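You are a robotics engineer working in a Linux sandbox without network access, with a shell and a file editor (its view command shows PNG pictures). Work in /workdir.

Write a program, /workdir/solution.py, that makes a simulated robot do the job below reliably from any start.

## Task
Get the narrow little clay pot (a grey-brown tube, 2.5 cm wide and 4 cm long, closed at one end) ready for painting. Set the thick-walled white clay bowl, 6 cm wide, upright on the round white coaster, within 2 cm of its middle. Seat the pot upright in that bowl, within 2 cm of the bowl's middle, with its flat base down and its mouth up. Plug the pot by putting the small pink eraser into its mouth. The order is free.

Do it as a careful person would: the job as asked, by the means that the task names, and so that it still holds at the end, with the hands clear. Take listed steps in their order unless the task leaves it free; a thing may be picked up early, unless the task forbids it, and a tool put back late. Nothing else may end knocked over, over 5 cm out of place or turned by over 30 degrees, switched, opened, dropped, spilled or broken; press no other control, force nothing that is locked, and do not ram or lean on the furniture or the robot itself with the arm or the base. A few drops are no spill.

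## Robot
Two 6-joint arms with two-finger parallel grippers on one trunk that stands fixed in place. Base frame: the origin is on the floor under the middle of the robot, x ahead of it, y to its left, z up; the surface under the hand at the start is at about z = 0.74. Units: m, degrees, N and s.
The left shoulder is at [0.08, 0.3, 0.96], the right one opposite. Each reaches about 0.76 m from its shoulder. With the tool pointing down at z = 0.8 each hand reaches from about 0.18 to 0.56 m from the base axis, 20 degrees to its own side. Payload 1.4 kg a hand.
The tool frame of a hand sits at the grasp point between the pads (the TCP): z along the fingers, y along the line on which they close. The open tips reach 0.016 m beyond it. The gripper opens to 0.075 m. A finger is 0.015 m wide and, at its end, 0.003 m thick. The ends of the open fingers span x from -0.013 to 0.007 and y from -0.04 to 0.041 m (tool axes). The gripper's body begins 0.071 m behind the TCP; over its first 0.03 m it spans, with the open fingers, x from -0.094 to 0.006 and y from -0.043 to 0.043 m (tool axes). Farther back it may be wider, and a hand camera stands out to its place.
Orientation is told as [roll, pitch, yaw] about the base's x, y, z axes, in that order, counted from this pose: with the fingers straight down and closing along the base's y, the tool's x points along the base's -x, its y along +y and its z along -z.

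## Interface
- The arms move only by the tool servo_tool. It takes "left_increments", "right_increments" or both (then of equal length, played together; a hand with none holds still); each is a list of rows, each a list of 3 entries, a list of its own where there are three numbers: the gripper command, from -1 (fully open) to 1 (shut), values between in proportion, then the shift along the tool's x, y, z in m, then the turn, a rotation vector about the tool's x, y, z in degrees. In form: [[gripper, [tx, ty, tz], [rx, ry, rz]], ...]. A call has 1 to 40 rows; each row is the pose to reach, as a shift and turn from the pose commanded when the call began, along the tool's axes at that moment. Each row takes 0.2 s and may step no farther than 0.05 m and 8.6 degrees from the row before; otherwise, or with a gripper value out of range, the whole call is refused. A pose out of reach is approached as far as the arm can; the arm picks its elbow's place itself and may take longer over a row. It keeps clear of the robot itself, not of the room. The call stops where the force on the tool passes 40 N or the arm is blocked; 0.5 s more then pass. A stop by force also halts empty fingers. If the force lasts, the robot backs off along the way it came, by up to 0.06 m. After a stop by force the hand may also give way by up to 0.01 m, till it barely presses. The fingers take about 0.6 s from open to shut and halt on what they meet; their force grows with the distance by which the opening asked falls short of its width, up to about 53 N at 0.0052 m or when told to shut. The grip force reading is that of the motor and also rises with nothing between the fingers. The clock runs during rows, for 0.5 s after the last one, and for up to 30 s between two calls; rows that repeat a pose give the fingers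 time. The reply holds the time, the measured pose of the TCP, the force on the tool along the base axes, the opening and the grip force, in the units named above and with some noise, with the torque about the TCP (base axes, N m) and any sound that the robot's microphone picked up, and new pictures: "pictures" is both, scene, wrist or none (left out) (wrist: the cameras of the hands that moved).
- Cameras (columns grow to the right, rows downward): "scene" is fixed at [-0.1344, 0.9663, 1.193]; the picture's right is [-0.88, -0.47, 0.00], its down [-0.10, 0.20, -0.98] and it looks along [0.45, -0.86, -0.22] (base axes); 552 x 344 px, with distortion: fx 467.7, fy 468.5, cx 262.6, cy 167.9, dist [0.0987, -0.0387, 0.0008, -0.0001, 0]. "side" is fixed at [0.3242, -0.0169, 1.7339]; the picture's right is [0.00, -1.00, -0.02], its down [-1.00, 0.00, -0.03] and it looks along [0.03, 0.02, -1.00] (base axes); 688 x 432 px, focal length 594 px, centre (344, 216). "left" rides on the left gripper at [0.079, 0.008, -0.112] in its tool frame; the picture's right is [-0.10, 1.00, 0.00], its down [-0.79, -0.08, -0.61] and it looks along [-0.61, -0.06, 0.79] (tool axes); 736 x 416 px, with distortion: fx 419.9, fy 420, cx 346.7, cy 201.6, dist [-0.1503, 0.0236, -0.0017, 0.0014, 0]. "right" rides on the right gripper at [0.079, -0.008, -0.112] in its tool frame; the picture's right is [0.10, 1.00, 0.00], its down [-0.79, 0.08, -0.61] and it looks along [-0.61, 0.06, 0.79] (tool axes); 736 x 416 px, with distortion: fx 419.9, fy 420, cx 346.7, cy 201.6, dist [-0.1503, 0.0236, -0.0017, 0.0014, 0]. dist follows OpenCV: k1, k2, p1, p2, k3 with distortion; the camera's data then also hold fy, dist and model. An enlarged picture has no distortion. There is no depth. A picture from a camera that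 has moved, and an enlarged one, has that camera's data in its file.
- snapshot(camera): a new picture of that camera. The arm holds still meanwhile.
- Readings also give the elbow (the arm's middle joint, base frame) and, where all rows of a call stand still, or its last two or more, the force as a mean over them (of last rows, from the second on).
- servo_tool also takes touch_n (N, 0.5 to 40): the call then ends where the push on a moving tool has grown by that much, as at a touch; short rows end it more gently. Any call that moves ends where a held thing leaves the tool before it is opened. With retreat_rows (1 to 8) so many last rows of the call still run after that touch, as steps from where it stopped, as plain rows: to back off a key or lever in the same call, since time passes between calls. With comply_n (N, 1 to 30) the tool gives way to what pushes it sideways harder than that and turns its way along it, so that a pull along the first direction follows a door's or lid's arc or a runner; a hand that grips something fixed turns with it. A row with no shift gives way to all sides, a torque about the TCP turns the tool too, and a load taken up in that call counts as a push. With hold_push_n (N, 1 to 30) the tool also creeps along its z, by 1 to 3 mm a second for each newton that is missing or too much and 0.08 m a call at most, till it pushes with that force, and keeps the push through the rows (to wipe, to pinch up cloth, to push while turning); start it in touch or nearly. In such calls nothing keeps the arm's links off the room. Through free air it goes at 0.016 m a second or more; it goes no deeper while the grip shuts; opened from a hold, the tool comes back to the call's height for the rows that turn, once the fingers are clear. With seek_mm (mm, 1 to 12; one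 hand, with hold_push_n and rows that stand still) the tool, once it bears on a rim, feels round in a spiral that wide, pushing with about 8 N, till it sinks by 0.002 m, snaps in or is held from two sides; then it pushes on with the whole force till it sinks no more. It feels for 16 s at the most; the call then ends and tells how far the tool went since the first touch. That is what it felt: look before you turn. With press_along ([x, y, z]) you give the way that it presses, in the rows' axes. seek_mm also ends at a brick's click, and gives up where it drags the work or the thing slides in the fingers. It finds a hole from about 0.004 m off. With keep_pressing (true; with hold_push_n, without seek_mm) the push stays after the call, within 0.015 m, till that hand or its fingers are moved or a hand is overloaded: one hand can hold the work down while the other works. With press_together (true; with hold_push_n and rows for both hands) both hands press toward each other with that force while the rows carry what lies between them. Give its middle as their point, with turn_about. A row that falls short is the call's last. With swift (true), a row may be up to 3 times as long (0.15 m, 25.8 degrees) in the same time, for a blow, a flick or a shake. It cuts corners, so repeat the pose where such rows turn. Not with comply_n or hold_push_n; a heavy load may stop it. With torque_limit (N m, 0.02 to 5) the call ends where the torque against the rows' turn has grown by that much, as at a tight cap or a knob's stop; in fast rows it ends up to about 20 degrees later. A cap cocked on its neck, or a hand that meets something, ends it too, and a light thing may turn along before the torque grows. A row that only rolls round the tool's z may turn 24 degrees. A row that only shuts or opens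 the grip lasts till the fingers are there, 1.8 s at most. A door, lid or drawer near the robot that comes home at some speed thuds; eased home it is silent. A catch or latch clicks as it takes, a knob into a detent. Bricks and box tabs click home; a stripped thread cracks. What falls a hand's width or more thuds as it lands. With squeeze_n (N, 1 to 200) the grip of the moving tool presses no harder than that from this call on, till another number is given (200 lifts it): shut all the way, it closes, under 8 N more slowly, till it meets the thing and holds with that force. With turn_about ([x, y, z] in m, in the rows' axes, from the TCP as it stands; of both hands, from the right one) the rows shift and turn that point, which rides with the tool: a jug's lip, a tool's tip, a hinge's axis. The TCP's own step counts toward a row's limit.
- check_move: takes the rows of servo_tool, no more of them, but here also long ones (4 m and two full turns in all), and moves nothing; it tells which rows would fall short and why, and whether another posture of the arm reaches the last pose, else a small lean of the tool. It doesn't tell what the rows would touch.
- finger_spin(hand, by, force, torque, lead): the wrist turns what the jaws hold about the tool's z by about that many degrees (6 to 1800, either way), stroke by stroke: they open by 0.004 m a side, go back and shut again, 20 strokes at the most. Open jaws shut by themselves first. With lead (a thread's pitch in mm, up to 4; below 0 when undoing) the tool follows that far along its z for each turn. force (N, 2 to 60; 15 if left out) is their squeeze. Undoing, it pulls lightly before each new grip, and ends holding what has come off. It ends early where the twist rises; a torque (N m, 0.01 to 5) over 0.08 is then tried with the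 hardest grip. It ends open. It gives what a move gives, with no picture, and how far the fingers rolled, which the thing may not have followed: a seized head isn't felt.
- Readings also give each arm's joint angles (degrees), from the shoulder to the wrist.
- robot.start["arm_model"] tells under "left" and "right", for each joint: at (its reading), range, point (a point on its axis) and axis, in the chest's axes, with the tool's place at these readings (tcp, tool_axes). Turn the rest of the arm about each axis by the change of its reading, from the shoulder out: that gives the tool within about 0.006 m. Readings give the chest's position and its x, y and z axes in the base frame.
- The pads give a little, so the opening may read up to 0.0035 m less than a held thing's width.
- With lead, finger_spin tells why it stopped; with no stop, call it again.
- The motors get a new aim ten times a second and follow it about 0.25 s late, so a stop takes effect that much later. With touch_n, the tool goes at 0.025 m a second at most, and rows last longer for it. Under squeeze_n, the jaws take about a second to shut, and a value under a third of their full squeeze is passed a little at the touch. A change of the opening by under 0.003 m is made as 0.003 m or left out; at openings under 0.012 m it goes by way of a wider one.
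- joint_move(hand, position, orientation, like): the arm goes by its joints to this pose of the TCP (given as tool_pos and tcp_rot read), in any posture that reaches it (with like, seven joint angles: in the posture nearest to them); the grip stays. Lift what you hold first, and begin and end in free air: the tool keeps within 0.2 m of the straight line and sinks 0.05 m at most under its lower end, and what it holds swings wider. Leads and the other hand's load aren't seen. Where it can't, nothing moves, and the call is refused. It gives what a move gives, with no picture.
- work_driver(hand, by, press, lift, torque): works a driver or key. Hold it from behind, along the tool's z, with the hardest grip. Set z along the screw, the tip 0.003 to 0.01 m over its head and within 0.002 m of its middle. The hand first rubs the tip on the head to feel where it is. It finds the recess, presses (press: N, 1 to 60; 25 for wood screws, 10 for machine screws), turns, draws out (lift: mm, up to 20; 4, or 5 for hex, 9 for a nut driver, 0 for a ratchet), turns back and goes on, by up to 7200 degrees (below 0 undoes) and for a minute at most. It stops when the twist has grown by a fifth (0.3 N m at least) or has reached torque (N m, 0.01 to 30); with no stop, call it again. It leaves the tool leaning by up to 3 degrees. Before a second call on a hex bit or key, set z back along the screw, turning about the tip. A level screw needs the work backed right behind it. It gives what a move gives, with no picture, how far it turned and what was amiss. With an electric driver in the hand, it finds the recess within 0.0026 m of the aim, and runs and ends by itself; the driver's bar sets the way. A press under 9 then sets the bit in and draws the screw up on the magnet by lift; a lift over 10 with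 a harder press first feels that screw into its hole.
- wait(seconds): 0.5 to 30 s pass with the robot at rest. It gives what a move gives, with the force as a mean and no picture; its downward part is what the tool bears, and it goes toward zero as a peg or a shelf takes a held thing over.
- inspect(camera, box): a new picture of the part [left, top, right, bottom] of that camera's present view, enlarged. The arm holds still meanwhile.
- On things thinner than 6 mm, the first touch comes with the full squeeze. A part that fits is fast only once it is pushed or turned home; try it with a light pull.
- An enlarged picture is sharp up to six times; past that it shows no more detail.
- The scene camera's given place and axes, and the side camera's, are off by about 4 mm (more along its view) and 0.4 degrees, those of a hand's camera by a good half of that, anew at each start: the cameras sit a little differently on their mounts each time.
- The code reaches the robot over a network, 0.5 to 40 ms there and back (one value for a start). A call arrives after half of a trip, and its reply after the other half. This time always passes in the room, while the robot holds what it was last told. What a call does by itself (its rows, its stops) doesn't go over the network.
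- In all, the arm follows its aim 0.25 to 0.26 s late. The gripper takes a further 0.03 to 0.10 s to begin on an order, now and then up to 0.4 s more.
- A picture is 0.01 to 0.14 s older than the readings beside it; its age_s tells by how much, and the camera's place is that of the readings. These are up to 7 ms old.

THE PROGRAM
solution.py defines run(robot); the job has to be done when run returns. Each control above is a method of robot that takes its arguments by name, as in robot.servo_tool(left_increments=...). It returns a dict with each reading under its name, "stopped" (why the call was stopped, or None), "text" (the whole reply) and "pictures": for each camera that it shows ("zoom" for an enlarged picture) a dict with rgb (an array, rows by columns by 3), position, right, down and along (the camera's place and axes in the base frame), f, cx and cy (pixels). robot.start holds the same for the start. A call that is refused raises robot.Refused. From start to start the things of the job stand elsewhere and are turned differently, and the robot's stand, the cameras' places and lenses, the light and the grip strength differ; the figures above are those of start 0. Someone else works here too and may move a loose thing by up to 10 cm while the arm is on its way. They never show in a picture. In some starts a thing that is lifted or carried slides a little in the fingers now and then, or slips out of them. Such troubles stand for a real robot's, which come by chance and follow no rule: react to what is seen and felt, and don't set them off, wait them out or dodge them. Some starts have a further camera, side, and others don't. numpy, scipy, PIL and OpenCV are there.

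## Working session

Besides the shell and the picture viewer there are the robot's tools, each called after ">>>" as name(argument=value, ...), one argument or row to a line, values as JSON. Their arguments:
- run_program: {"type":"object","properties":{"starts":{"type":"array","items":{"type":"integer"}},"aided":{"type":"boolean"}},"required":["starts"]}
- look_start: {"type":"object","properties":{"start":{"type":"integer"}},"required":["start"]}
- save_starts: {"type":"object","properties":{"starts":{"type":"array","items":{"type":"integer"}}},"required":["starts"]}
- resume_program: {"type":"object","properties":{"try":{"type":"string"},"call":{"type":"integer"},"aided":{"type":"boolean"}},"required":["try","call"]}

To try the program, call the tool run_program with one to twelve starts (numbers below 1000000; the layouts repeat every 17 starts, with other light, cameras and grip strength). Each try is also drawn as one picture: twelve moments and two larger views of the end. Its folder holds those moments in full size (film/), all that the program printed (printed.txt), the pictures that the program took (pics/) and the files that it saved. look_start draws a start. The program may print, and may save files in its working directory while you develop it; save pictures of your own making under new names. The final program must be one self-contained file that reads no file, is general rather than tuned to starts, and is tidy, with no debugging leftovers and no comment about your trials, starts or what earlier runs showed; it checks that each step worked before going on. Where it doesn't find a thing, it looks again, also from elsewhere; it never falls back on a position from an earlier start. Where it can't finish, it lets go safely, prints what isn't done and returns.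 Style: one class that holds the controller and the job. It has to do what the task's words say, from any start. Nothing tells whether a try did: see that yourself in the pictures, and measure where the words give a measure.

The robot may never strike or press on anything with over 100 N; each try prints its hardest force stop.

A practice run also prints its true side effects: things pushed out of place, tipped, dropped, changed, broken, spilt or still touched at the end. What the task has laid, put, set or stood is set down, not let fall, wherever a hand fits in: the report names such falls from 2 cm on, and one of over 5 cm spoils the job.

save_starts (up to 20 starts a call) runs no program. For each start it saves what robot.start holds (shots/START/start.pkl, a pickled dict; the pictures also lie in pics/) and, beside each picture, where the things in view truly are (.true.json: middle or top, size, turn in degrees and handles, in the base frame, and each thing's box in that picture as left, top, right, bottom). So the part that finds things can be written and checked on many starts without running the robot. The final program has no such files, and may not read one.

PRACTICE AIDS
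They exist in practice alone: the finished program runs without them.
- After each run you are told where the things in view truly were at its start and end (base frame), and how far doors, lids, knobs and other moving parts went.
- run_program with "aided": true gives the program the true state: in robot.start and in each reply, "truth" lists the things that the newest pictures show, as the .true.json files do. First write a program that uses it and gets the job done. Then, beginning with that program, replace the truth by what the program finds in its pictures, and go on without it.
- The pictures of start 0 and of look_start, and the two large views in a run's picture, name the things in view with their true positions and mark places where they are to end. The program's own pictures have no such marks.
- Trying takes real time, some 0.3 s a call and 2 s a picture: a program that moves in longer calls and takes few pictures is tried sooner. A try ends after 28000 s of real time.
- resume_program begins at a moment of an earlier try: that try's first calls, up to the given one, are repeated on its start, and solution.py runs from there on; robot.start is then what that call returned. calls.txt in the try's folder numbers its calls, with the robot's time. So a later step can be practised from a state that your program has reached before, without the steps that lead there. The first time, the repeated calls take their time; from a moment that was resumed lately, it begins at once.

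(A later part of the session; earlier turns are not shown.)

```bash
cd /workdir; cat src/d_head.py src/e_see.py
```

```text
# ---------------------------------------------------------------- grips

def gaping(name):
    """The opening with which the fingers go round a thing."""
    return min(2 * radius_of(name) + 0.015, FULL_OPENING)


def nominal_grips(name):
    """Poses of a thing in the tool's axes, in arrays by grasp and by lean of the fingers."""
    heights, depths = np.array(GRASPS[name]).T[:, :, None, None]
    axis = np.stack([-np.sin(LEANS), 0 * LEANS, -np.cos(LEANS)], -1) + 0 * heights
    return Record(p=[PAD_MIDDLE, 0, 0] + depths * UP - heights * axis, axis=axis)


def tool_poses(grip, pose):
    """For each spin about the thing's axis, the tool's pose that has the thing at a pose."""
    across = unit([0, 1, 0] - grip.axis * grip.axis[..., 1:2])
    back = np.stack([np.cross(across, grip.axis), across, grip.axis], -2)
    R = frame(pose.axis) @ turn(UP, SPINS) @ back[..., None, :, :]
    return pose.p - apply(R, grip.p[..., None, :]), R


def in_tool(pose, p, R):
    return make_pose((pose.p - p) @ R, pose.axis @ R)


def in_base(grip, p, R):
    return make_pose(p + R @ grip.p, R @ grip.axis)


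def is_upright(pose, degrees=25):
    return degrees_between(pose.axis, UP) < degrees


def is_standing(pose):
    return abs(pose.p[2] - TABLE) < 0.004 and is_upright(pose, 8)


def apart(a, b):
    return np.linalg.norm((a - b)[:2])


def require(condition, trouble):
    if not condition:
        raise RuntimeError(trouble)


class PotJob:
    """The controller of both arms, and the job. A step that goes wrong raises RuntimeError."""

    def __init__(self, robot):
        self.robot = robot
        self.reading = robot.start
        self.arms = {hand: make_arm(robot.start, hand) for hand in HANDS}
        self.views, self.errors = [], {}
        self.seat_fits = {hand: [] for hand in HANDS}
        self.seats = {hand: np.zeros(3) for hand in HANDS}  # fingers, from where the camera expects them
        self.grips = {hand: -1.0 for hand in HANDS}
        self.clutter = np.full(cell_centres().shape[:2], TALL)  # relief without the job's things
        self.spots, self.shunned = [], []  # places on the table for setting things down, and failed ones
        self.things = {}  # name: pose, for the things that stand or lie somewhere
        self.last_seen = {}
        self.lost = set()  # things that were not where they had been
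        self.surveyed = False  # whether all has gone as expected since the last survey
        self.held = None
        self.pot = "pot"  # or "plugged pot"
        self.pressed = False  # whether the eraser was pushed into the pot
        self.level_offset = np.zeros(3)  # from the bowl's middle to where its floor is level
        self.seatings = 0  # of the pot in the bowl; each allows it a little more tilt

    @staticmethod
    def other(hand):
        return HANDS[hand == "left"]

    # ------------------------------------------------------------ where the hands truly are

    def joints(self, hand):
        return inverse(self.arms[hand], *read_tool(self.reading, hand))[0]

    def opening(self, hand):
        return self.reading[hand + "_grip_width"]

    def error_at(self, hand, q):
        """The shift and turn from read to true tool pose that the pictures predict at q."""
        learnt = self.errors.get(hand)
        if learnt is None:
            return np.zeros(q.shape[:-1] + (6,))
        local = (local_error(q, learnt.q) * learnt.weights).sum(-2)
        return error_modes(self.arms[hand], q) @ learnt.modes + local

    def learn_errors(self):
        for hand in HANDS:
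            views = [view for view in self.views if view.hand == hand]
            errors = np.concatenate([reading_error(view)[0] for view in views])
            weights = np.linalg.solve(error_covariance(views), errors)
            self.errors[hand] = Record(q=np.array([view.q for view in views]),
                                       weights=weights.reshape(-1, 6),
                                       modes=np.concatenate([view.modes for view in views]).T @ weights)

    def error_of(self, hand, p, R):
        return self.error_at(hand, inverse(self.arms[hand], p, R)[0])

    def as_true(self, hand, p, R):
        """The true pose of the fingers when the tool is read at this pose."""
        error = self.error_of(hand, p, R)
        R = turn_by(error[..., 3:]) @ R
        return p + error[..., :3] + R @ self.seats[hand], R

    def as_read(self, hand, p, R):
        """What the readings will say when the fingers truly have this pose."""
        read = p, R
        for _ in range(3 if p.ndim == 1 else 1):
            error = self.error_of(hand, *read)
            read = p - error[..., :3] - R @ self.seats[hand], turn_by(-error[..., 3:]) @ R
        return read

    def tool(self, hand):
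        return self.as_true(hand, *read_tool(self.reading, hand))

    def holds(self, hand):
        return self.held is not None and self.held.hand == hand

    def held_pose(self):
        return in_base(self.held.grip, *self.tool(self.held.hand))

    def hand_corners(self, hand):
        p, R = self.tool(hand)
        return [p + part @ R.T for part in hand_parts(self.opening(hand))]

    # ------------------------------------------------------------ pictures

    def mask(self, view):
        """Note what the two hands, and a thing that they hold, hide in a view."""
        own, other = self.hand_corners(view.hand)[:-3], self.hand_corners(self.other(view.hand))
        held = [] if self.held is None else [hull_points(self.held.name, self.held_pose())]
        view.parts = [faces(corners) for corners in own + other]
        view.free = mask_parts(view, own + held, 0.0035) & mask_parts(view, other, 0.012)

    def new_view(self, picture, hand):
        """A hand camera's picture, placed as well as is known before matching it."""
        view = make_view(picture, self.opening(hand))
        view.hand, view.q, view.tool = hand, self.joints(hand), read_tool(self.reading, hand)
        if view.opening > FULL_OPENING - 0.003:
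            seat, share = fit_fingers(view, *view.tool)
            if share > 0.65:
                self.seat_fits[hand].append(seat)
                self.seats[hand] = np.median(self.seat_fits[hand], axis=0)
        view.modes = error_modes(self.arms[hand], view.q)
        view.read_p, view.read_R, view.located = view.p, view.R, False
        error = self.error_at(hand, view.q)
        view.R = turn_by(error[3:]) @ view.R
        view.p = view.tool[0] + error[:3] + turn_by(error[3:]) @ (view.p - view.tool[0])
        self.mask(view)
        return view

    def locate(self, new, passes):
        """Fix the poses of new views by the table, in passes of (pitch, reach), and keep them."""
        views, first, matches = self.views + new, len(self.views), {}
        for pitch, reach in passes:
            covers = np.array([table_cover(view, 0.008, pitch) for view in views])
            for j in range(first, len(views)):
                shared = (covers[:j] & covers[j]).sum((1, 2))
                order = [i for i in np.argsort(-shared) if shared[i] > 40]
                same = [i for i in order if views[i].hand == views[j].hand]
                for i in same[:4] + [i for i in order if i not in same][:2]:
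                    cells = np.argwhere(covers[i] & covers[j])
                    low, high = AREA[0] + 0.008 * (cells.min(0) - 1), AREA[0] + 0.008 * (cells.max(0) + 1)
                    match = match_table(*(flatten(views[k], pitch, low, high) for k in (i, j)),
                                        int(reach / pitch))
                    if match is not None:
                        matches[i, j] = match
            adjust_views(views, first, matches, (27, 9, 3, 1, 1) if reach > 0.01 else (4, 1, 1))
            matches = {(i, j): match for (i, j), match in matches.items()
                       if match_misfit(views[i], views[j], match) < 1.5 * match.pitch}
        for j, view in enumerate(new, first):
            view.located = sum(len(match.rays[0]) for pair, match in matches.items() if j in pair) >= 30
        self.views += [view for view in new if view.located or not first]
        self.learn_errors()

    def enlarge(self, view, picture, target):
        """The part of a camera's view around a place, enlarged; or the view, if it is that close."""
        pixel, depth = project(view, target)
        size = np.array(picture["rgb"].shape[1::-1])
        half = size / 2 * np.clip(0.1 * view.f / depth / size[1], 1 / 6, 1)
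        if half[1] > 0.3 * size[1]:
            return view
        centre = np.clip(pixel - view.centre + (picture["cx"], picture["cy"]), half, size - half)
        box = np.r_[centre - half, centre + half].astype(int).tolist()
        return make_view(self.robot.inspect(camera=view.hand, box=box)["pictures"]["zoom"])

    def look(self, hands, target):
        """Close views of a place by the cameras of these hands, with the cameras' true poses."""
        self.note(self.robot.wait(seconds=0.5))
        pictures = [self.robot.snapshot(camera=hand)["pictures"][hand] for hand in hands]
        views = [self.new_view(picture, hand) for picture, hand in zip(pictures, hands)]
        zooms = [self.enlarge(view, picture, target) for view, picture in zip(views, pictures)]
        for k, (picture, hand, zoom) in enumerate(zip(pictures, hands, zooms)):
            view = views[k]
            self.locate([view], CLOSE_PASSES)
            if not view.located:
                view = self.new_view(picture, hand)
            self.mask(view)
            views[k] = Record(**{**vars(view), "rgb": zoom.rgb, "valid": zoom.valid, "f": zoom.f,
                                 "centre": zoom.centre})
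        return views

    # ------------------------------------------------------------ finding the things

    def relief(self, *without):
        """The heights of all that is on the table, but for the things named."""
        return np.maximum(self.clutter, self.relief_of_things(*without))

    def relief_of_things(self, *without):
        return np.max([0 * self.clutter] + [heights_of(name, pose) for name, pose in self.things.items()
                                            if name not in without], axis=0)

    def tour(self, shift):
        """Views of the whole table, by both hands."""
        views = []
        for k, (*place, yaw, pitch) in enumerate(TOUR):
            goals = {hand: (np.add(place, shift) * [1, side, 1], tool_axes(side * yaw, pitch))
                     for hand, side in zip(HANDS, (1, -1))}
            for hand in HANDS:
                if k == 0:
                    self.travel(hand, *goals[hand])
                self.grips[hand] = 1.0 if 0 < k < len(TOUR) - 1 else -1.0
            self.glide(goals, rests=4)
            for hand in HANDS:
                picture = self.note(self.robot.snapshot(camera=hand))["pictures"][hand]
                views.append(self.new_view(picture, hand))
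        self.locate(views, SURVEY_PASSES)
        return views

    def survey(self):
        """Measure the relief of the table and find the things, from elsewhere if one is missing."""
        self.last_seen.update(self.things)
        for shift in TOUR_SHIFTS:
            views = self.tour(shift)
            typical, greatest = measure_relief(views)
            self.clutter, self.spots = cautious(greatest), plain_spots(views, typical, 20)
            self.things = {}
            for name in ("bowl", "coaster", self.pot, "eraser"):
                if name in self.missing() and self.find(name, views, np.nan_to_num(typical)) and name in POTS:
                    self.check_plug(views)
            for name, pose in self.things.items():
                self.erase(name, pose)
            if not self.missing():
                self.measure_perch(views)
                self.lost, self.surveyed = set(), True
                return
        raise RuntimeError("could not find the " + " and the ".join(self.missing()))

    def missing(self):
        wanted = ["bowl", "coaster", self.pot] + ["eraser"] * (self.pot == "pot")
        return [name for name in wanted if name not in self.things]

    def erase(self, name, pose):
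        """Take a thing out of the clutter, with its blurred border but without its neighbours."""
        top = hull_points(name, pose)[:, 2].max() - TABLE
        near = footprint(name, pose, 0.012) & (self.clutter < top + 0.008)
        neighbours = widen(np.where(near, 0, self.clutter), 0.01) * ~footprint(name, pose, 0.002)
        self.clutter = np.where(near, np.minimum(self.clutter, neighbours), self.clutter)

    def guesses(self, name, heights):
        """Poses in which a thing may be, each with a spread and with how unlikely it is."""
        flat, perched = loose(0.003, 0.001, 1.5, 10), loose(0.004, 0.002, 8, 10)
        guesses = [(self.last_seen[name], flat, 0.1)] if name in self.last_seen else []
        under = np.zeros(heights.shape)
        if name in LONG and "coaster" in self.things:
            under = heights_of("coaster", self.things["coaster"])
        poses = likely_poses(name, heights - under, [UP], 5)
        if name in LONG:
            poses += likely_poses(name, heights - under, turn(UP, np.radians(np.arange(0, 180, 15)))[:, :, 0], 5)
            poses += [(resting(name, middle(name, pose), -pose.axis), cost + 0.15 * is_upright(pose))
                      for pose, cost in poses if name == "pot" or not is_upright(pose)]
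        guesses += [(make_pose(pose.p + look_up(under, middle(name, pose)) * UP, pose.axis), flat, cost)
                    for pose, cost in poses]
        if name == "bowl" and self.last_seen:
            stack = np.where(heights > 0.032, 0.012, heights - floor_of("coaster"))
            guesses += [(make_pose(pose.p + floor_of("coaster") * UP), flat, cost)
                        for pose, cost in likely_poses(name, stack, [UP], 3)]
        if name == "coaster" and "bowl" in self.things:
            guesses += [(resting(name, self.things["bowl"].p + step), flat, 0.2)
                        for step in 0.008 * np.array([[0, 0, 0], [1, 0, 0], [-1, 0, 0], [0, 1, 0], [0, -1, 0]])]
        support = "bowl" if name in POTS else SUPPORTS.get(name)
        if name in LONG and support in self.things:
            seat = self.seat(support)
            if look_up(widen(heights, 0.01), seat.p) > seat.p[2] - TABLE + 0.018:
                guesses += [(seat, perched, 0.2)] + [(pose, perched, 0.25) for pose in tilted(seat, 22, 6)]
                guesses += [(make_pose(pose.p + 0.01 * UP - 0.4 * height_of(name) * pose.axis * [1, 1, 0],
                                       pose.axis), perched, 0.3)
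                            for degrees in (50, 75) for pose in tilted(seat, degrees, 8)]
        return guesses

    def find(self, name, views, heights):
        """Look for a thing in the views of a survey; False if it is not seen."""
        best, best_value = None, 0.0
        for pose, spread, cost in self.guesses(name, heights):
            relief = np.where(footprint(name, pose, 0.008), np.minimum(self.relief_of_things(), heights), heights)
            seeing = best_views(views, name, pose, relief, 6)
            fit = fit_thing(name, pose, seeing, spread, relief, 0.0006)
            if name in self.last_seen:
                cost += min(3 * max(apart(fit.pose.p, self.last_seen[name].p) - 0.13, 0), 0.2)
            if fit.share > FOUND[name] and fit.share - cost > best_value:
                if name != "eraser" or is_pink(seeing, middle(name, fit.pose)):
                    best, best_value = fit.pose, fit.share - cost
        if best is not None:
            self.things[name] = best
        return best is not None

    def footing(self, name, pose):
        """The level pose on the table or on the coaster that is close to a pose; None if there is none."""
        centre = middle(name, pose)
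        level = resting(name, centre, unit(pose.axis * ([0, 0, 1] if abs(pose.axis[2]) > 0.7 else [1, 1, 0])))
        if name != "coaster" and "coaster" in self.things and apart(centre, self.things["coaster"].p) < 0.02:
            level.p[2] += floor_of("coaster")
        close = abs(middle(name, level)[2] - centre[2]) < 0.003
        return level if close and (name not in LONG or degrees_between(level.axis, pose.axis) < 7) else None

    def measure_perch(self, views):
        """A bowl that is higher than its footing lies on something, and will be tilted."""
        bowl = self.things["bowl"]
        if self.footing("bowl", bowl) is None:
            guesses = [make_pose(middle("bowl", bowl) - pose.axis * height_of("bowl") / 2, pose.axis)
                       for pose in [bowl] + tilted(bowl, 18, 6)]
            self.refit("bowl", best_views(views, "bowl", bowl, self.relief("bowl"), 6),
                       loose(0.003, 0.002, 6, 10), guesses)

    def refit(self, name, views, spread, guesses=()):
        """Measure a thing that stands or lies somewhere anew; False if it is not where it was."""
        if self.held is not None:
            held = faces(hull_points(self.held.name, self.held_pose()))
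            views = [Record(**{**vars(view), "parts": view.parts + [held]}) for view in views]
        relief, pose = self.relief(name), self.things[name]
        fit = max((fit_thing(name, guess, views, spread, relief)
                   for guess in guesses or [self.footing(name, pose) or pose]), key=lambda fit: fit.share)
        if fit.share < CONFIRMED[name] or fit.count < 15:
            self.lost.add(name)
            return False
        self.things[name] = fit.pose
        return True

    def check_plug(self, views):
        """Note whether the eraser is well in the pot. If it stands high there, it stays a thing of its own."""
        self.things.pop("eraser", None)
        pot = self.things[self.pot]
        relief = np.where(footprint("pot", pot, 0.008), 0, self.relief())
        facing = mouth_views(pot, views, relief)
        if not facing or "eraser" not in self.last_seen:
            return
        top = plug_top(pot, facing, relief)
        del self.things[self.pot]
        self.pot = "plugged pot" if top is not None and top < FLUSH + 0.006 * self.pressed else "pot"
        self.things[self.pot] = self.last_seen[self.pot] = pot
        if top is not None and self.pot == "pot":
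            self.things["eraser"] = make_pose(on_axis(pot, top - height_of("eraser")), pot.axis)
            if not self.refit("eraser", views, loose(0.001, 0.002, 4)):
                del self.things["eraser"]
```

```bash
cd /workdir; cat src/c_things.py; sed -n 1,110p src/a_base.py
```

```text
# ---------------------------------------------------------------- things

def height_of(name):
    return SHAPES[name].parts[-1][-1][1] / 1000


def radius_of(name):
    return max(r for part in SHAPES[name].parts for r, _ in part) / 1000


def extent(name):
    return max(radius_of(name), height_of(name) / 2)


def floor_of(name):
    return SHAPES[name].hollow[0][1] / 1000


def make_pose(p, axis=UP):
    """A thing's pose: the middle of its base, and the axis from there to its top."""
    return Record(p=np.array(p, float), axis=unit(np.array(axis, float)))


def on_axis(pose, height):
    return pose.p + height * pose.axis


def middle(name, pose):
    return on_axis(pose, height_of(name) / 2)


def resting(name, place, axis=UP):
    """The pose of a thing that rests on the table with its middle over a place."""
    rise = height_of(name) / 2 if abs(axis[2]) > 0.7 else radius_of(name) - 0.0004
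    return make_pose(np.r_[place[:2], TABLE + rise] - height_of(name) / 2 * np.array(axis), axis)


def tilted(pose, degrees, count):
    """Poses that lean by so many degrees from a pose, each to another side."""
    sides = turn(pose.axis, np.linspace(0, 2 * np.pi, count, endpoint=False)) @ frame(pose.axis)[:, 0]
    return [make_pose(pose.p, axis) for axis in turn(sides, np.radians(degrees)) @ pose.axis]


def lathe(profile, pose, count=48):
    """Rings of points around a pose's axis, for a profile in mm."""
    r, h = np.array(profile, float).T[:, :, None] / 1000
    angle = np.linspace(0, 2 * np.pi, count, endpoint=False)
    local = np.stack([r * np.cos(angle), r * np.sin(angle), h + 0 * angle], -1)
    return pose.p + local @ frame(pose.axis).T


def hull_points(name, pose):
    return lathe(np.concatenate(SHAPES[name].parts), pose, 24).reshape(-1, 3)


def resample(line, lengths, spacing):
    """Evenly spaced points along a line whose pieces have the given lengths."""
    along = np.r_[0, np.cumsum(lengths)]
    even = np.arange(spacing / 2, along[-1], spacing)
    return np.stack([np.interp(even, along, column) for column in line.T], -1)


def heights_of(name, pose):
    """A relief that holds only this thing."""
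    shape = SHAPES[name]
    profile = np.array([(0, 0)] + sum(shape.parts, []) + shape.hollow[::-1], float)
    profile = np.vstack([profile, (0, profile[-1, 1])])
    profile = resample(profile, np.linalg.norm(np.diff(profile, axis=0), axis=1), 1.0)
    points = lathe(profile, pose, 180).reshape(-1, 3)
    relief = np.zeros(cell_centres().shape[:2])
    np.maximum.at(relief, cell_index(points), points[:, 2] - TABLE)
    return relief


def footprint(name, pose, margin):
    return widen(heights_of(name, pose), margin) > 0


def outline(name, pose, view):
    """Points on a thing's edges as the view sees them, with their normals there and kinds."""
    shape, pieces, hulls = SHAPES[name], [], []
    spacing = 0.06 * radius_of(name) + 0.0005

    def add(line, kind, shown):
        """A closed line whose outside lies to the right in the picture."""
        pixels, depth = project(view, np.vstack([line, line[:1]]))
        lengths = np.linalg.norm(np.diff(pixels, axis=0), axis=1) * depth.mean() / view.f
        even = resample(np.c_[np.vstack([line, line[:1]]), pixels], lengths, spacing)
        tangents = unit(np.roll(even[:, 3:], -1, 0) - np.roll(even[:, 3:], 1, 0))
        normals = tangents[:, ::-1] * [1, -1]
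        normals *= np.sign(((even[:, 3:] - even[:, 3:].mean(0)) * normals).sum())
        keep = shown(even[:, :3], even[:, 3:])
        pieces.append(np.c_[even[:, :3], normals, np.full(len(even), kind)][keep])

    for part in shape.parts:
        points = lathe(part, pose).reshape(-1, 3)
        pixels = np.float32(project(view, points)[0])
        corners = cv2.convexHull(pixels, returnPoints=False)[:, 0]
        hulls.append((points[corners], pixels[corners]))
    for line, _ in hulls[:2]:
        add(line, STEP, lambda points, pixels: np.array([
            all(cv2.pointPolygonTest(other, tuple(pixel), False) < 0
                for other_line, other in hulls if other_line is not line) for pixel in pixels], bool))
    for radius, height, (outward, upward), kind in shape.rings:
        def facing(points, pixels):
            normals = outward * unit(points - on_axis(pose, height / 1000)) + upward * pose.axis
            return (unit(normals) * unit(view.p - points)).sum(1) > 0.3
        add(lathe([(radius, height)], pose)[0], kind, facing)
    pieces = np.vstack(pieces)
    return pieces[:, :3], pieces[:, 3:5], pieces[:, 5]


def over_relief(eyes, points, relief):
    """Which lines from eyes to points pass over the relief."""
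    steps = np.arange(0.004, 0.15, 0.003)[:, None]
    rays = points[..., None, :] + unit(eyes - points)[..., None, :] * steps
    ahead = steps[:, 0] < np.linalg.norm(eyes - points, axis=-1)[..., None] - 0.03
    return (look_up(relief, rays) * ahead < np.maximum(rays[..., 2] - TABLE, 0.01)).all(-1)


def in_sight(view, points, relief):
    """Which points the view shows, hidden neither by a hand nor by the relief."""
    pixels, depth = project(view, points)
    inside = (sample(view.valid, pixels, smooth=False) > 0) & (depth > 0.03)
    return inside & over_relief(view.p, points, relief) & ~blocked(view.parts, view.p, points, 0.0007)


def find_edges(view, points, normals, kinds, reach):
    """The four clearest edges across each point: offsets (m), weights, and change with a shift."""
    pixels, depth = project(view, points)
    scale = view.f / depth.mean()
    step = max(0.7, 0.00015 * scale)
    offsets = step * np.arange(-int(reach * scale / step) - 3, int(reach * scale / step) + 4)
    tangents = normals[:, ::-1] * [1, -1]
    grid = pixels[:, None] + normals[:, None] * offsets[:, None]
    colours = np.mean([log_colours(sample(view.rgb, grid + tangents[:, None] * side * scale))
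                       for side in np.linspace(-0.0008, 0.0008, 7)], 0)
    slope = ndimage.gaussian_filter1d(colours, 1.3, 1, order=1)
    tint = slope - slope.mean(2, keepdims=True)
    strength = np.sqrt(slope.mean(2) ** 2 + 3 * (tint ** 2).sum(2))
    strength[kinds == DARK_INSIDE] = slope.mean(2)[kinds == DARK_INSIDE]
    width = max(1.3, 0.0004 * scale / step)
    line = ndimage.gaussian_filter1d(colours.mean(2), width, 1, order=2) * width
    strength[kinds == DARK_LINE] = line[kinds == DARK_LINE]
    strength = np.maximum(strength, 0)
    sharp = strength - 0.7 * ndimage.uniform_filter1d(strength, 13, 1)
    before, at, after = strength[:, :-2], strength[:, 1:-1], strength[:, 2:]
    peaks = np.maximum(sharp[:, 1:-1], 0) * ((at > before) & (at >= after))
    peaks *= sample(view.valid, grid[:, 1:-1], smooth=False)
    between = 0.5 * (before - after) / np.minimum(before + after - 2 * at, -1e-9)
    best = np.argsort(-peaks, 1)[:, :4]
    weights = np.take_along_axis(peaks, best, 1) ** 2
    places = np.take_along_axis(offsets[1:-1] + step * np.clip(between, -1, 1), best, 1)
    across = np.c_[normals, -(normals * (pixels - view.centre)).sum(1) / view.f] @ view.R.T
    return places * depth[:, None] / view.f, weights / (weights + 0.008 ** 2), across


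def match_edges(offsets, weights, change, start, tolerance, search):
    """The parameters (in standard deviations of their prior) that put most points on edges."""
    def nearness(moves, width):
        gaps = offsets - ((moves - start) @ change.T)[..., None]
        return weights * np.exp(-0.5 * (gaps / width) ** 2)

    def value(moves, width):
        return 4 * worth * nearness(moves, width).max(-1).sum(-1) - 0.5 * (moves ** 2).sum(-1)

    def refine(moves):
        weighted = change.T * worth / tolerance ** 2
        for width in tolerance * np.array([2, 2, 1.5, 1.5, 1, 1, 1, 1]):
            shares = nearness(moves, width)
            shares /= shares.sum(1, keepdims=True) + 0.15
            moves = np.linalg.solve((weighted * shares.sum(1)) @ change + np.eye(len(start)),
                                    weighted @ (shares * (offsets + (change @ start)[:, None])).sum(1))
        return moves

    worth = 0.3 * min(1.0, 60 / len(offsets))
    starts = [start]
    if search:
        trials = np.random.default_rng(0).normal(size=(800, len(start))) * 1.3
        starts += list(trials[np.argsort(-value(trials, 2 * tolerance))[:6]])
    best = max(map(refine, starts), key=lambda moves: value(moves, tolerance))
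    return best, nearness(best, tolerance).max(1)


def fit_thing(name, pose, views, spread, relief, slack=0.0003):
    """The pose that fits the views, the share of its edges that are found, and their count.

    The columns of spread are the likely shifts of the thing's middle, and turns about it."""
    moves, fitted = np.zeros(spread.shape[1]), pose
    tolerance = np.hypot(slack, SHAPES[name].roughness / 1000)
    for search in (True, False, False):
        found = []
        for view in views:
            points, normals, kinds = outline(name, fitted, view)
            seen = in_sight(view, points, relief)
            if seen.sum() > 5:
                reach = 3 * tolerance + (2.5 * np.abs(spread[:3]).max() if search else 0.0005)
                offsets, weights, across = find_edges(view, points[seen], normals[seen], kinds[seen], reach)
                levers = np.cross(points[seen] - middle(name, fitted), across)
                found.append((offsets, weights, np.c_[across, levers] @ spread))
        if not found:
            return Record(pose=pose, share=0.0, count=0)
        moves, hits = match_edges(*map(np.concatenate, zip(*found)), moves, tolerance, search)
        step = spread @ moves
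        axis = turn_by(step[3:]) @ pose.axis
        fitted = make_pose(middle(name, pose) + step[:3] - axis * height_of(name) / 2, axis)
    return Record(pose=fitted, share=hits.mean(), count=len(hits))


def loose(shift, rise, tilt, yaw=0.0):
    """A spread for a fit in the base frame; angles in degrees."""
    return np.diag(np.r_[shift, shift, rise, np.radians([tilt, tilt, yaw])])


def likely_poses(name, relief, axes, count):
    """Resting poses of a thing, with one of these axes, that the relief looks most like, and their costs."""
    centre = cell_centres()[100, 100]
    half = int((extent(name) + 0.01) / CELL)
    crop = (slice(100 - half, 101 + half),) * 2
    relief = np.float32(np.pad(np.clip(np.nan_to_num(relief), 0, height_of(name) + 0.012), half))
    costs = []
    for axis in axes:
        pose = resting(name, centre, axis)
        model = cv2.morphologyEx(heights_of(name, pose), cv2.MORPH_CLOSE, np.ones((9, 9)))[crop]
        model = cv2.GaussianBlur(cv2.dilate(model, np.ones((3, 3))) + model, (0, 0), 0.8) / 2
        weight = 0.4 * footprint(name, pose, 0)[crop] + 0.6 * footprint(name, pose, 0.01)[crop]
        costs.append(cv2.matchTemplate(relief, np.float32(model), cv2.TM_SQDIFF, mask=np.float32(weight))
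                     / ((model * weight) ** 2).sum())
    cost = np.min(costs, 0)
    dips = np.argwhere(cost == ndimage.minimum_filter(cost, 9))
    dips = dips[np.argsort(cost[tuple(dips.T)])[:count]]
    return [(resting(name, cell_centres()[i, j], axes[np.argmin([c[i, j] for c in costs])]), cost[i, j])
            for i, j in dips]


def fit_fingers(view, p, R):
    """The shift of the open fingers, in the tool's axes, from where their camera expects them."""
    edges = np.array([np.linspace(*finger_points(edge, side, view.opening), 10)
                      for side in (-1, 1) for edge in FINGER_EDGES])
    moves, spread = np.zeros(3), 0.002
    for search in (True, False, False):
        points = p + (edges + spread * moves) @ R.T
        normals = unit(np.gradient(project(view, points)[0], axis=1))[..., ::-1] * [1, -1]
        offsets, weights, across = find_edges(view, points.reshape(-1, 3), normals.reshape(-1, 2),
                                              np.full(edges[..., 0].size, STEP), 0.008)
        moves, hits = match_edges(offsets, weights, spread * across @ R, moves, 0.0003, search)
    return spread * moves, hits.mean()


def best_views(views, name, pose, relief, count):
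    """The views that show a thing most fully and largest."""
    size = np.array([radius_of(name), height_of(name)]) * 1000
    points = lathe([size * (1, 0.4), size * (1, 0.9)], pose, 8).reshape(-1, 3)
    worth = [in_sight(view, points, relief).mean() * view.f / np.linalg.norm(view.p - pose.p)
             for view in views]
    return [views[i] for i in np.argsort(worth)[::-1][:count] if worth[i] > 0]


def redness(view, points, size):
    """How much redder than the picture as a whole patches of this size around points look."""
    pixels, depth = project(view, points)
    patches = pixels[:, None] + np.mgrid[-2:3, -2:3].reshape(2, -1).T * size / 4 * view.f / depth.mean()
    here, around = log_colours(sample(view.rgb, patches)), log_colours(view.rgb[::8, ::8].copy())
    return np.median(here @ [1, -1, 0], axis=1) - np.median(around @ [1, -1, 0])


def is_pink(views, point):
    return bool(views) and np.median([redness(view, point[None], 0.005) for view in views]) > PINK


def mouth_views(pot, views, relief):
    """The views that look into a pot's mouth."""
    points = on_axis(pot, np.arange(0.040, 0.045, 0.001)[:, None])
    return [view for view in views
            if unit(view.p - points[0]) @ pot.axis > 0.1 and in_sight(view, points, relief).all()]


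def plug_top(pot, views, relief):
    """How far from a pot's base the pink in its mouth ends; None if the mouth is not pink."""
    points = on_axis(pot, np.arange(0.040, 0.075, 0.001)[:, None])
    mouths, tops = [], []
    for view in views:
        red, steepness = redness(view, points, 0.002), unit(view.p - points[0]) @ pot.axis
        mouths.append(red[:2].mean())
        pink = np.cumprod(red > 0.5 * mouths[-1]).sum()
        if mouths[-1] > PINK and steepness < 0.92 and in_sight(view, points[:pink + 2], relief).all():
            tops.append(0.0395 + pink / 1000 - 0.006 * np.tan(np.arcsin(steepness)))
    return np.percentile(tops, 25) if tops and np.median(mouths) > PINK else None
"""Set the clay bowl on the coaster, seat the clay pot in it and plug the pot with the eraser.

The hand cameras are located against the texture of the table, which also tells how far the
arms' readings are off. Stereo gives a relief of the table, and the four things, all bodies of
revolution, are measured by fitting their outlines to the pictures. Each carry is planned for
reach and clearance, watched by both hands and checked before the next one.
"""
from types import SimpleNamespace as Record

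import cv2
import numpy as np
from scipy import ndimage
from scipy.interpolate import interp1d
from scipy.linalg import block_diag
from scipy.spatial import ConvexHull, KDTree
from scipy.spatial.transform import Rotation

HANDS = ("left", "right")
TABLE = 0.74
AREA = np.array([[0.28, -0.48], [0.84, 0.52]])  # corners of the mapped part of the table
CELL = 0.002
TALL = 0.19  # the height assumed for what cannot be seen
UP = np.array([0.0, 0.0, 1.0])
DOWN = np.diag([-1.0, 1.0, -1.0])  # tool axes with the fingers straight down
FULL_OPENING = 0.075
STEP, DARK_INSIDE, DARK_LINE = range(3)  # kinds of edge
POTS = ("pot", "plugged pot")
LONG = POTS + ("eraser",)  # the things that can lie on their side

# Bodies of revolution, in mm as (radius, height above the base).
#   parts: convex pieces of the outside. A third is the plug, whose height varies: it only hides.
#   rings: further edges as (radius, height, outward normal, kind).
#   hollow: the inside, from its floor up.
#   roughness: how far the real thing departs from this.
POT_PARTS = [[(11.2, 0.0), (11.8, 0.9), (12.1, 35.0)],
             [(12.7, 35.0), (12.8, 36.5), (12.6, 38.6), (10.5, 40.0)]]
POT_RINGS = [(11.6, 34.4, (1, 0), DARK_LINE), (11.3, 0.1, (0, -1), STEP)]
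SHAPES = {
    "coaster": Record(
        parts=[[(37.4, 0.0), (37.8, 2.0), (38.3, 5.2), (37.4, 7.0)]],
        rings=[(34.1, 6.9, (0, 1), DARK_LINE)],
        hollow=[(33.5, 6.5)], roughness=0.4),
    "bowl": Record(
        parts=[[(23.0, 0.0), (27.3, 3.7), (29.1, 9.2), (28.5, 14.0), (25.6, 17.7), (21.7, 19.8)]],
        rings=[(18.0, 17.6, (0, 1), DARK_INSIDE)],
        hollow=[(15.0, 10.7), (18.0, 17.6)], roughness=1.0),
    "pot": Record(
        parts=POT_PARTS, rings=POT_RINGS + [(9.0, 39.2, (0, 1), DARK_INSIDE)],
        hollow=[(8.8, 4.0), (9.0, 39.2)], roughness=0.3),
    "plugged pot": Record(
        parts=POT_PARTS + [[(8.5, 40.0), (8.0, 42.0), (6.4, 46.0), (3.5, 48.0)]],
        rings=POT_RINGS + [(8.6, 39.4, (1, 0.5), STEP)], hollow=[], roughness=0.3),
    "eraser": Record(
        parts=[[(7.2, 0.0), (8.3, 2.3), (8.5, 10.1), (8.0, 17.7), (6.4, 21.9), (3.5, 24.2)]],
        rings=[], hollow=[], roughness=0.3),
}

# One finger in the tool's axes, as (x, distance outward from its gripping face, z).
FINGER_PARTS = [
    [(0.007, 0, 0.015), (0.007, 0.002, 0.014), (-0.004, 0, 0.0165), (-0.004, 0.002, 0.016),
     (-0.022, 0, -0.004), (-0.020, 0.005, -0.005), (0.007, 0, -0.018), (0.007, 0.008, -0.018)],
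    [(-0.022, 0, -0.004), (-0.020, 0.005, -0.005), (0.007, 0, -0.018), (0.007, 0.008, -0.018),
     (0.008, 0.024, -0.052), (0.008, 0.024, -0.070), (0.008, 0, -0.070), (-0.050, 0, -0.044),
     (-0.050, 0.012, -0.050)],
    [(-0.050, 0, -0.044), (-0.050, 0.012, -0.050), (-0.094, 0, -0.062), (-0.094, 0.024, -0.064),
     (-0.094, 0.024, -0.072), (0.008, 0.024, -0.070), (0.008, 0, -0.070)]]
# Edges of a finger that its own camera sees against the table, in the same terms.
FINGER_EDGES = [[(0.0070, 0.0087, -0.0180), (0.0070, 0.0030, 0.0090)],
                [(0.0050, 0.0, 0.0155), (-0.0033, 0.0, 0.0159)],
                [(-0.0076, 0.0, 0.0131), (-0.0216, 0.0, -0.0038)]]
# The rest of the hand as boxes (low corner, high corner): rail, motor, wrist, camera.
HAND_BOXES = [((-0.094, -0.045, -0.100), (0.008, 0.045, -0.064)),
              ((-0.080, -0.035, -0.135), (-0.010, 0.035, -0.100)),
              ((-0.092, -0.052, -0.240), (0.012, 0.052, -0.135)),
              ((0.069, -0.024, -0.140), (0.103, 0.024, -0.104))]
CAMERA = np.array([0.079, 0.0, -0.112])
SIGHT = np.array([-0.44, 0.0, 0.898])  # the line of sight that passes clear of the finger tips
PAD_MIDDLE = -0.001

SUPPORTS = {"eraser": "pot", "bowl": "coaster", "plugged pot": "bowl"}
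ENTRY = {None: 0.0, "coaster": 0.001, "bowl": 0.009, "pot": 0.009}  # how far a thing sinks into its support
AIM = {None: 0.01, "coaster": 0.003, "bowl": 0.0015, "pot": 0.0008}  # how well it is centred over it
LEAST_ENTRY = 0.0055  # of the eraser into the pot, before it is let go
LEVEL_OFFSET = 0.003  # from the middle of the bowl's uneven floor to where the pot bridges its dip
FLUSH = 0.051  # the top of the eraser over the pot's base, once it is well in
PINK = 0.15
# The share of a thing's edges that a fit has to find: from afar or in the fingers, and from close by.
FOUND = {"coaster": 0.35, "bowl": 0.35, "pot": 0.4, "plugged pot": 0.4, "eraser": 0.5}
CONFIRMED = {"coaster": 0.35, "bowl": 0.45, "pot": 0.49, "plugged pot": 0.49, "eraser": 0.58}
# Where the pads take a thing: (height on its axis, depth along the fingers). The first is for seating it.
POT_GRASPS = [(0.029, 0.009), (0.029, 0.013), (0.020, 0.009), (0.020, 0.013), (0.011, 0.009)]
GRASPS = {"bowl": [(0.013, 0.009)], "pot": POT_GRASPS, "plugged pot": POT_GRASPS,
          "eraser": [(0.019, 0.009), (0.017, 0.012), (0.011, 0.012)]}
LEANS = np.radians(np.arange(-135, 136, 5))
SPINS = np.radians(np.arange(0, 360, 10))
HOVER = 0.045
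SQUEEZE = 20
WIDE_BERTH = 0.0145  # a clearance of the hand that leaves nothing to wish for
ARMS_APART = 0.12
LEAST_BEND = np.radians(24)  # of the elbow; a straighter arm reads its friction as a large force
PLAY = np.radians([0.08, 0.76, 0.38, 0.2, 0.15, 0.2])  # how far friction lets each joint trail its aim
SAG = np.radians([0.0, -0.14, -0.12, 0.0, 0.0, 0.0])  # from each joint to the middle of that play
JITTER = np.radians([0.06, 0.15, 0.2, 0.15, 0.3, 0.15])  # scatter of a joint that is moved
STILL = np.radians(0.05)  # a joint's move that is too small to try
CARE = np.array([1, 1, 0.5, 0.035, 0.035, 0.02])  # weights of the tool's shift and turn in fine moves
JOINT_CHOICES = np.array(list(np.ndindex(*[2] * 6)))

# Poses of the left hand, and mirrored of the right one, for a survey: x, y, z, yaw, pitch.
TOUR = [(0.43, 0.29, 0.99, 0, 7), (0.34, 0.30, 0.98, 0, 0), (0.34, 0.225, 0.98, -8, 0),
        (0.35, 0.15, 0.98, -20, 0), (0.43, 0.14, 0.99, -20, 7), (0.43, 0.215, 0.99, -10, 7),
```

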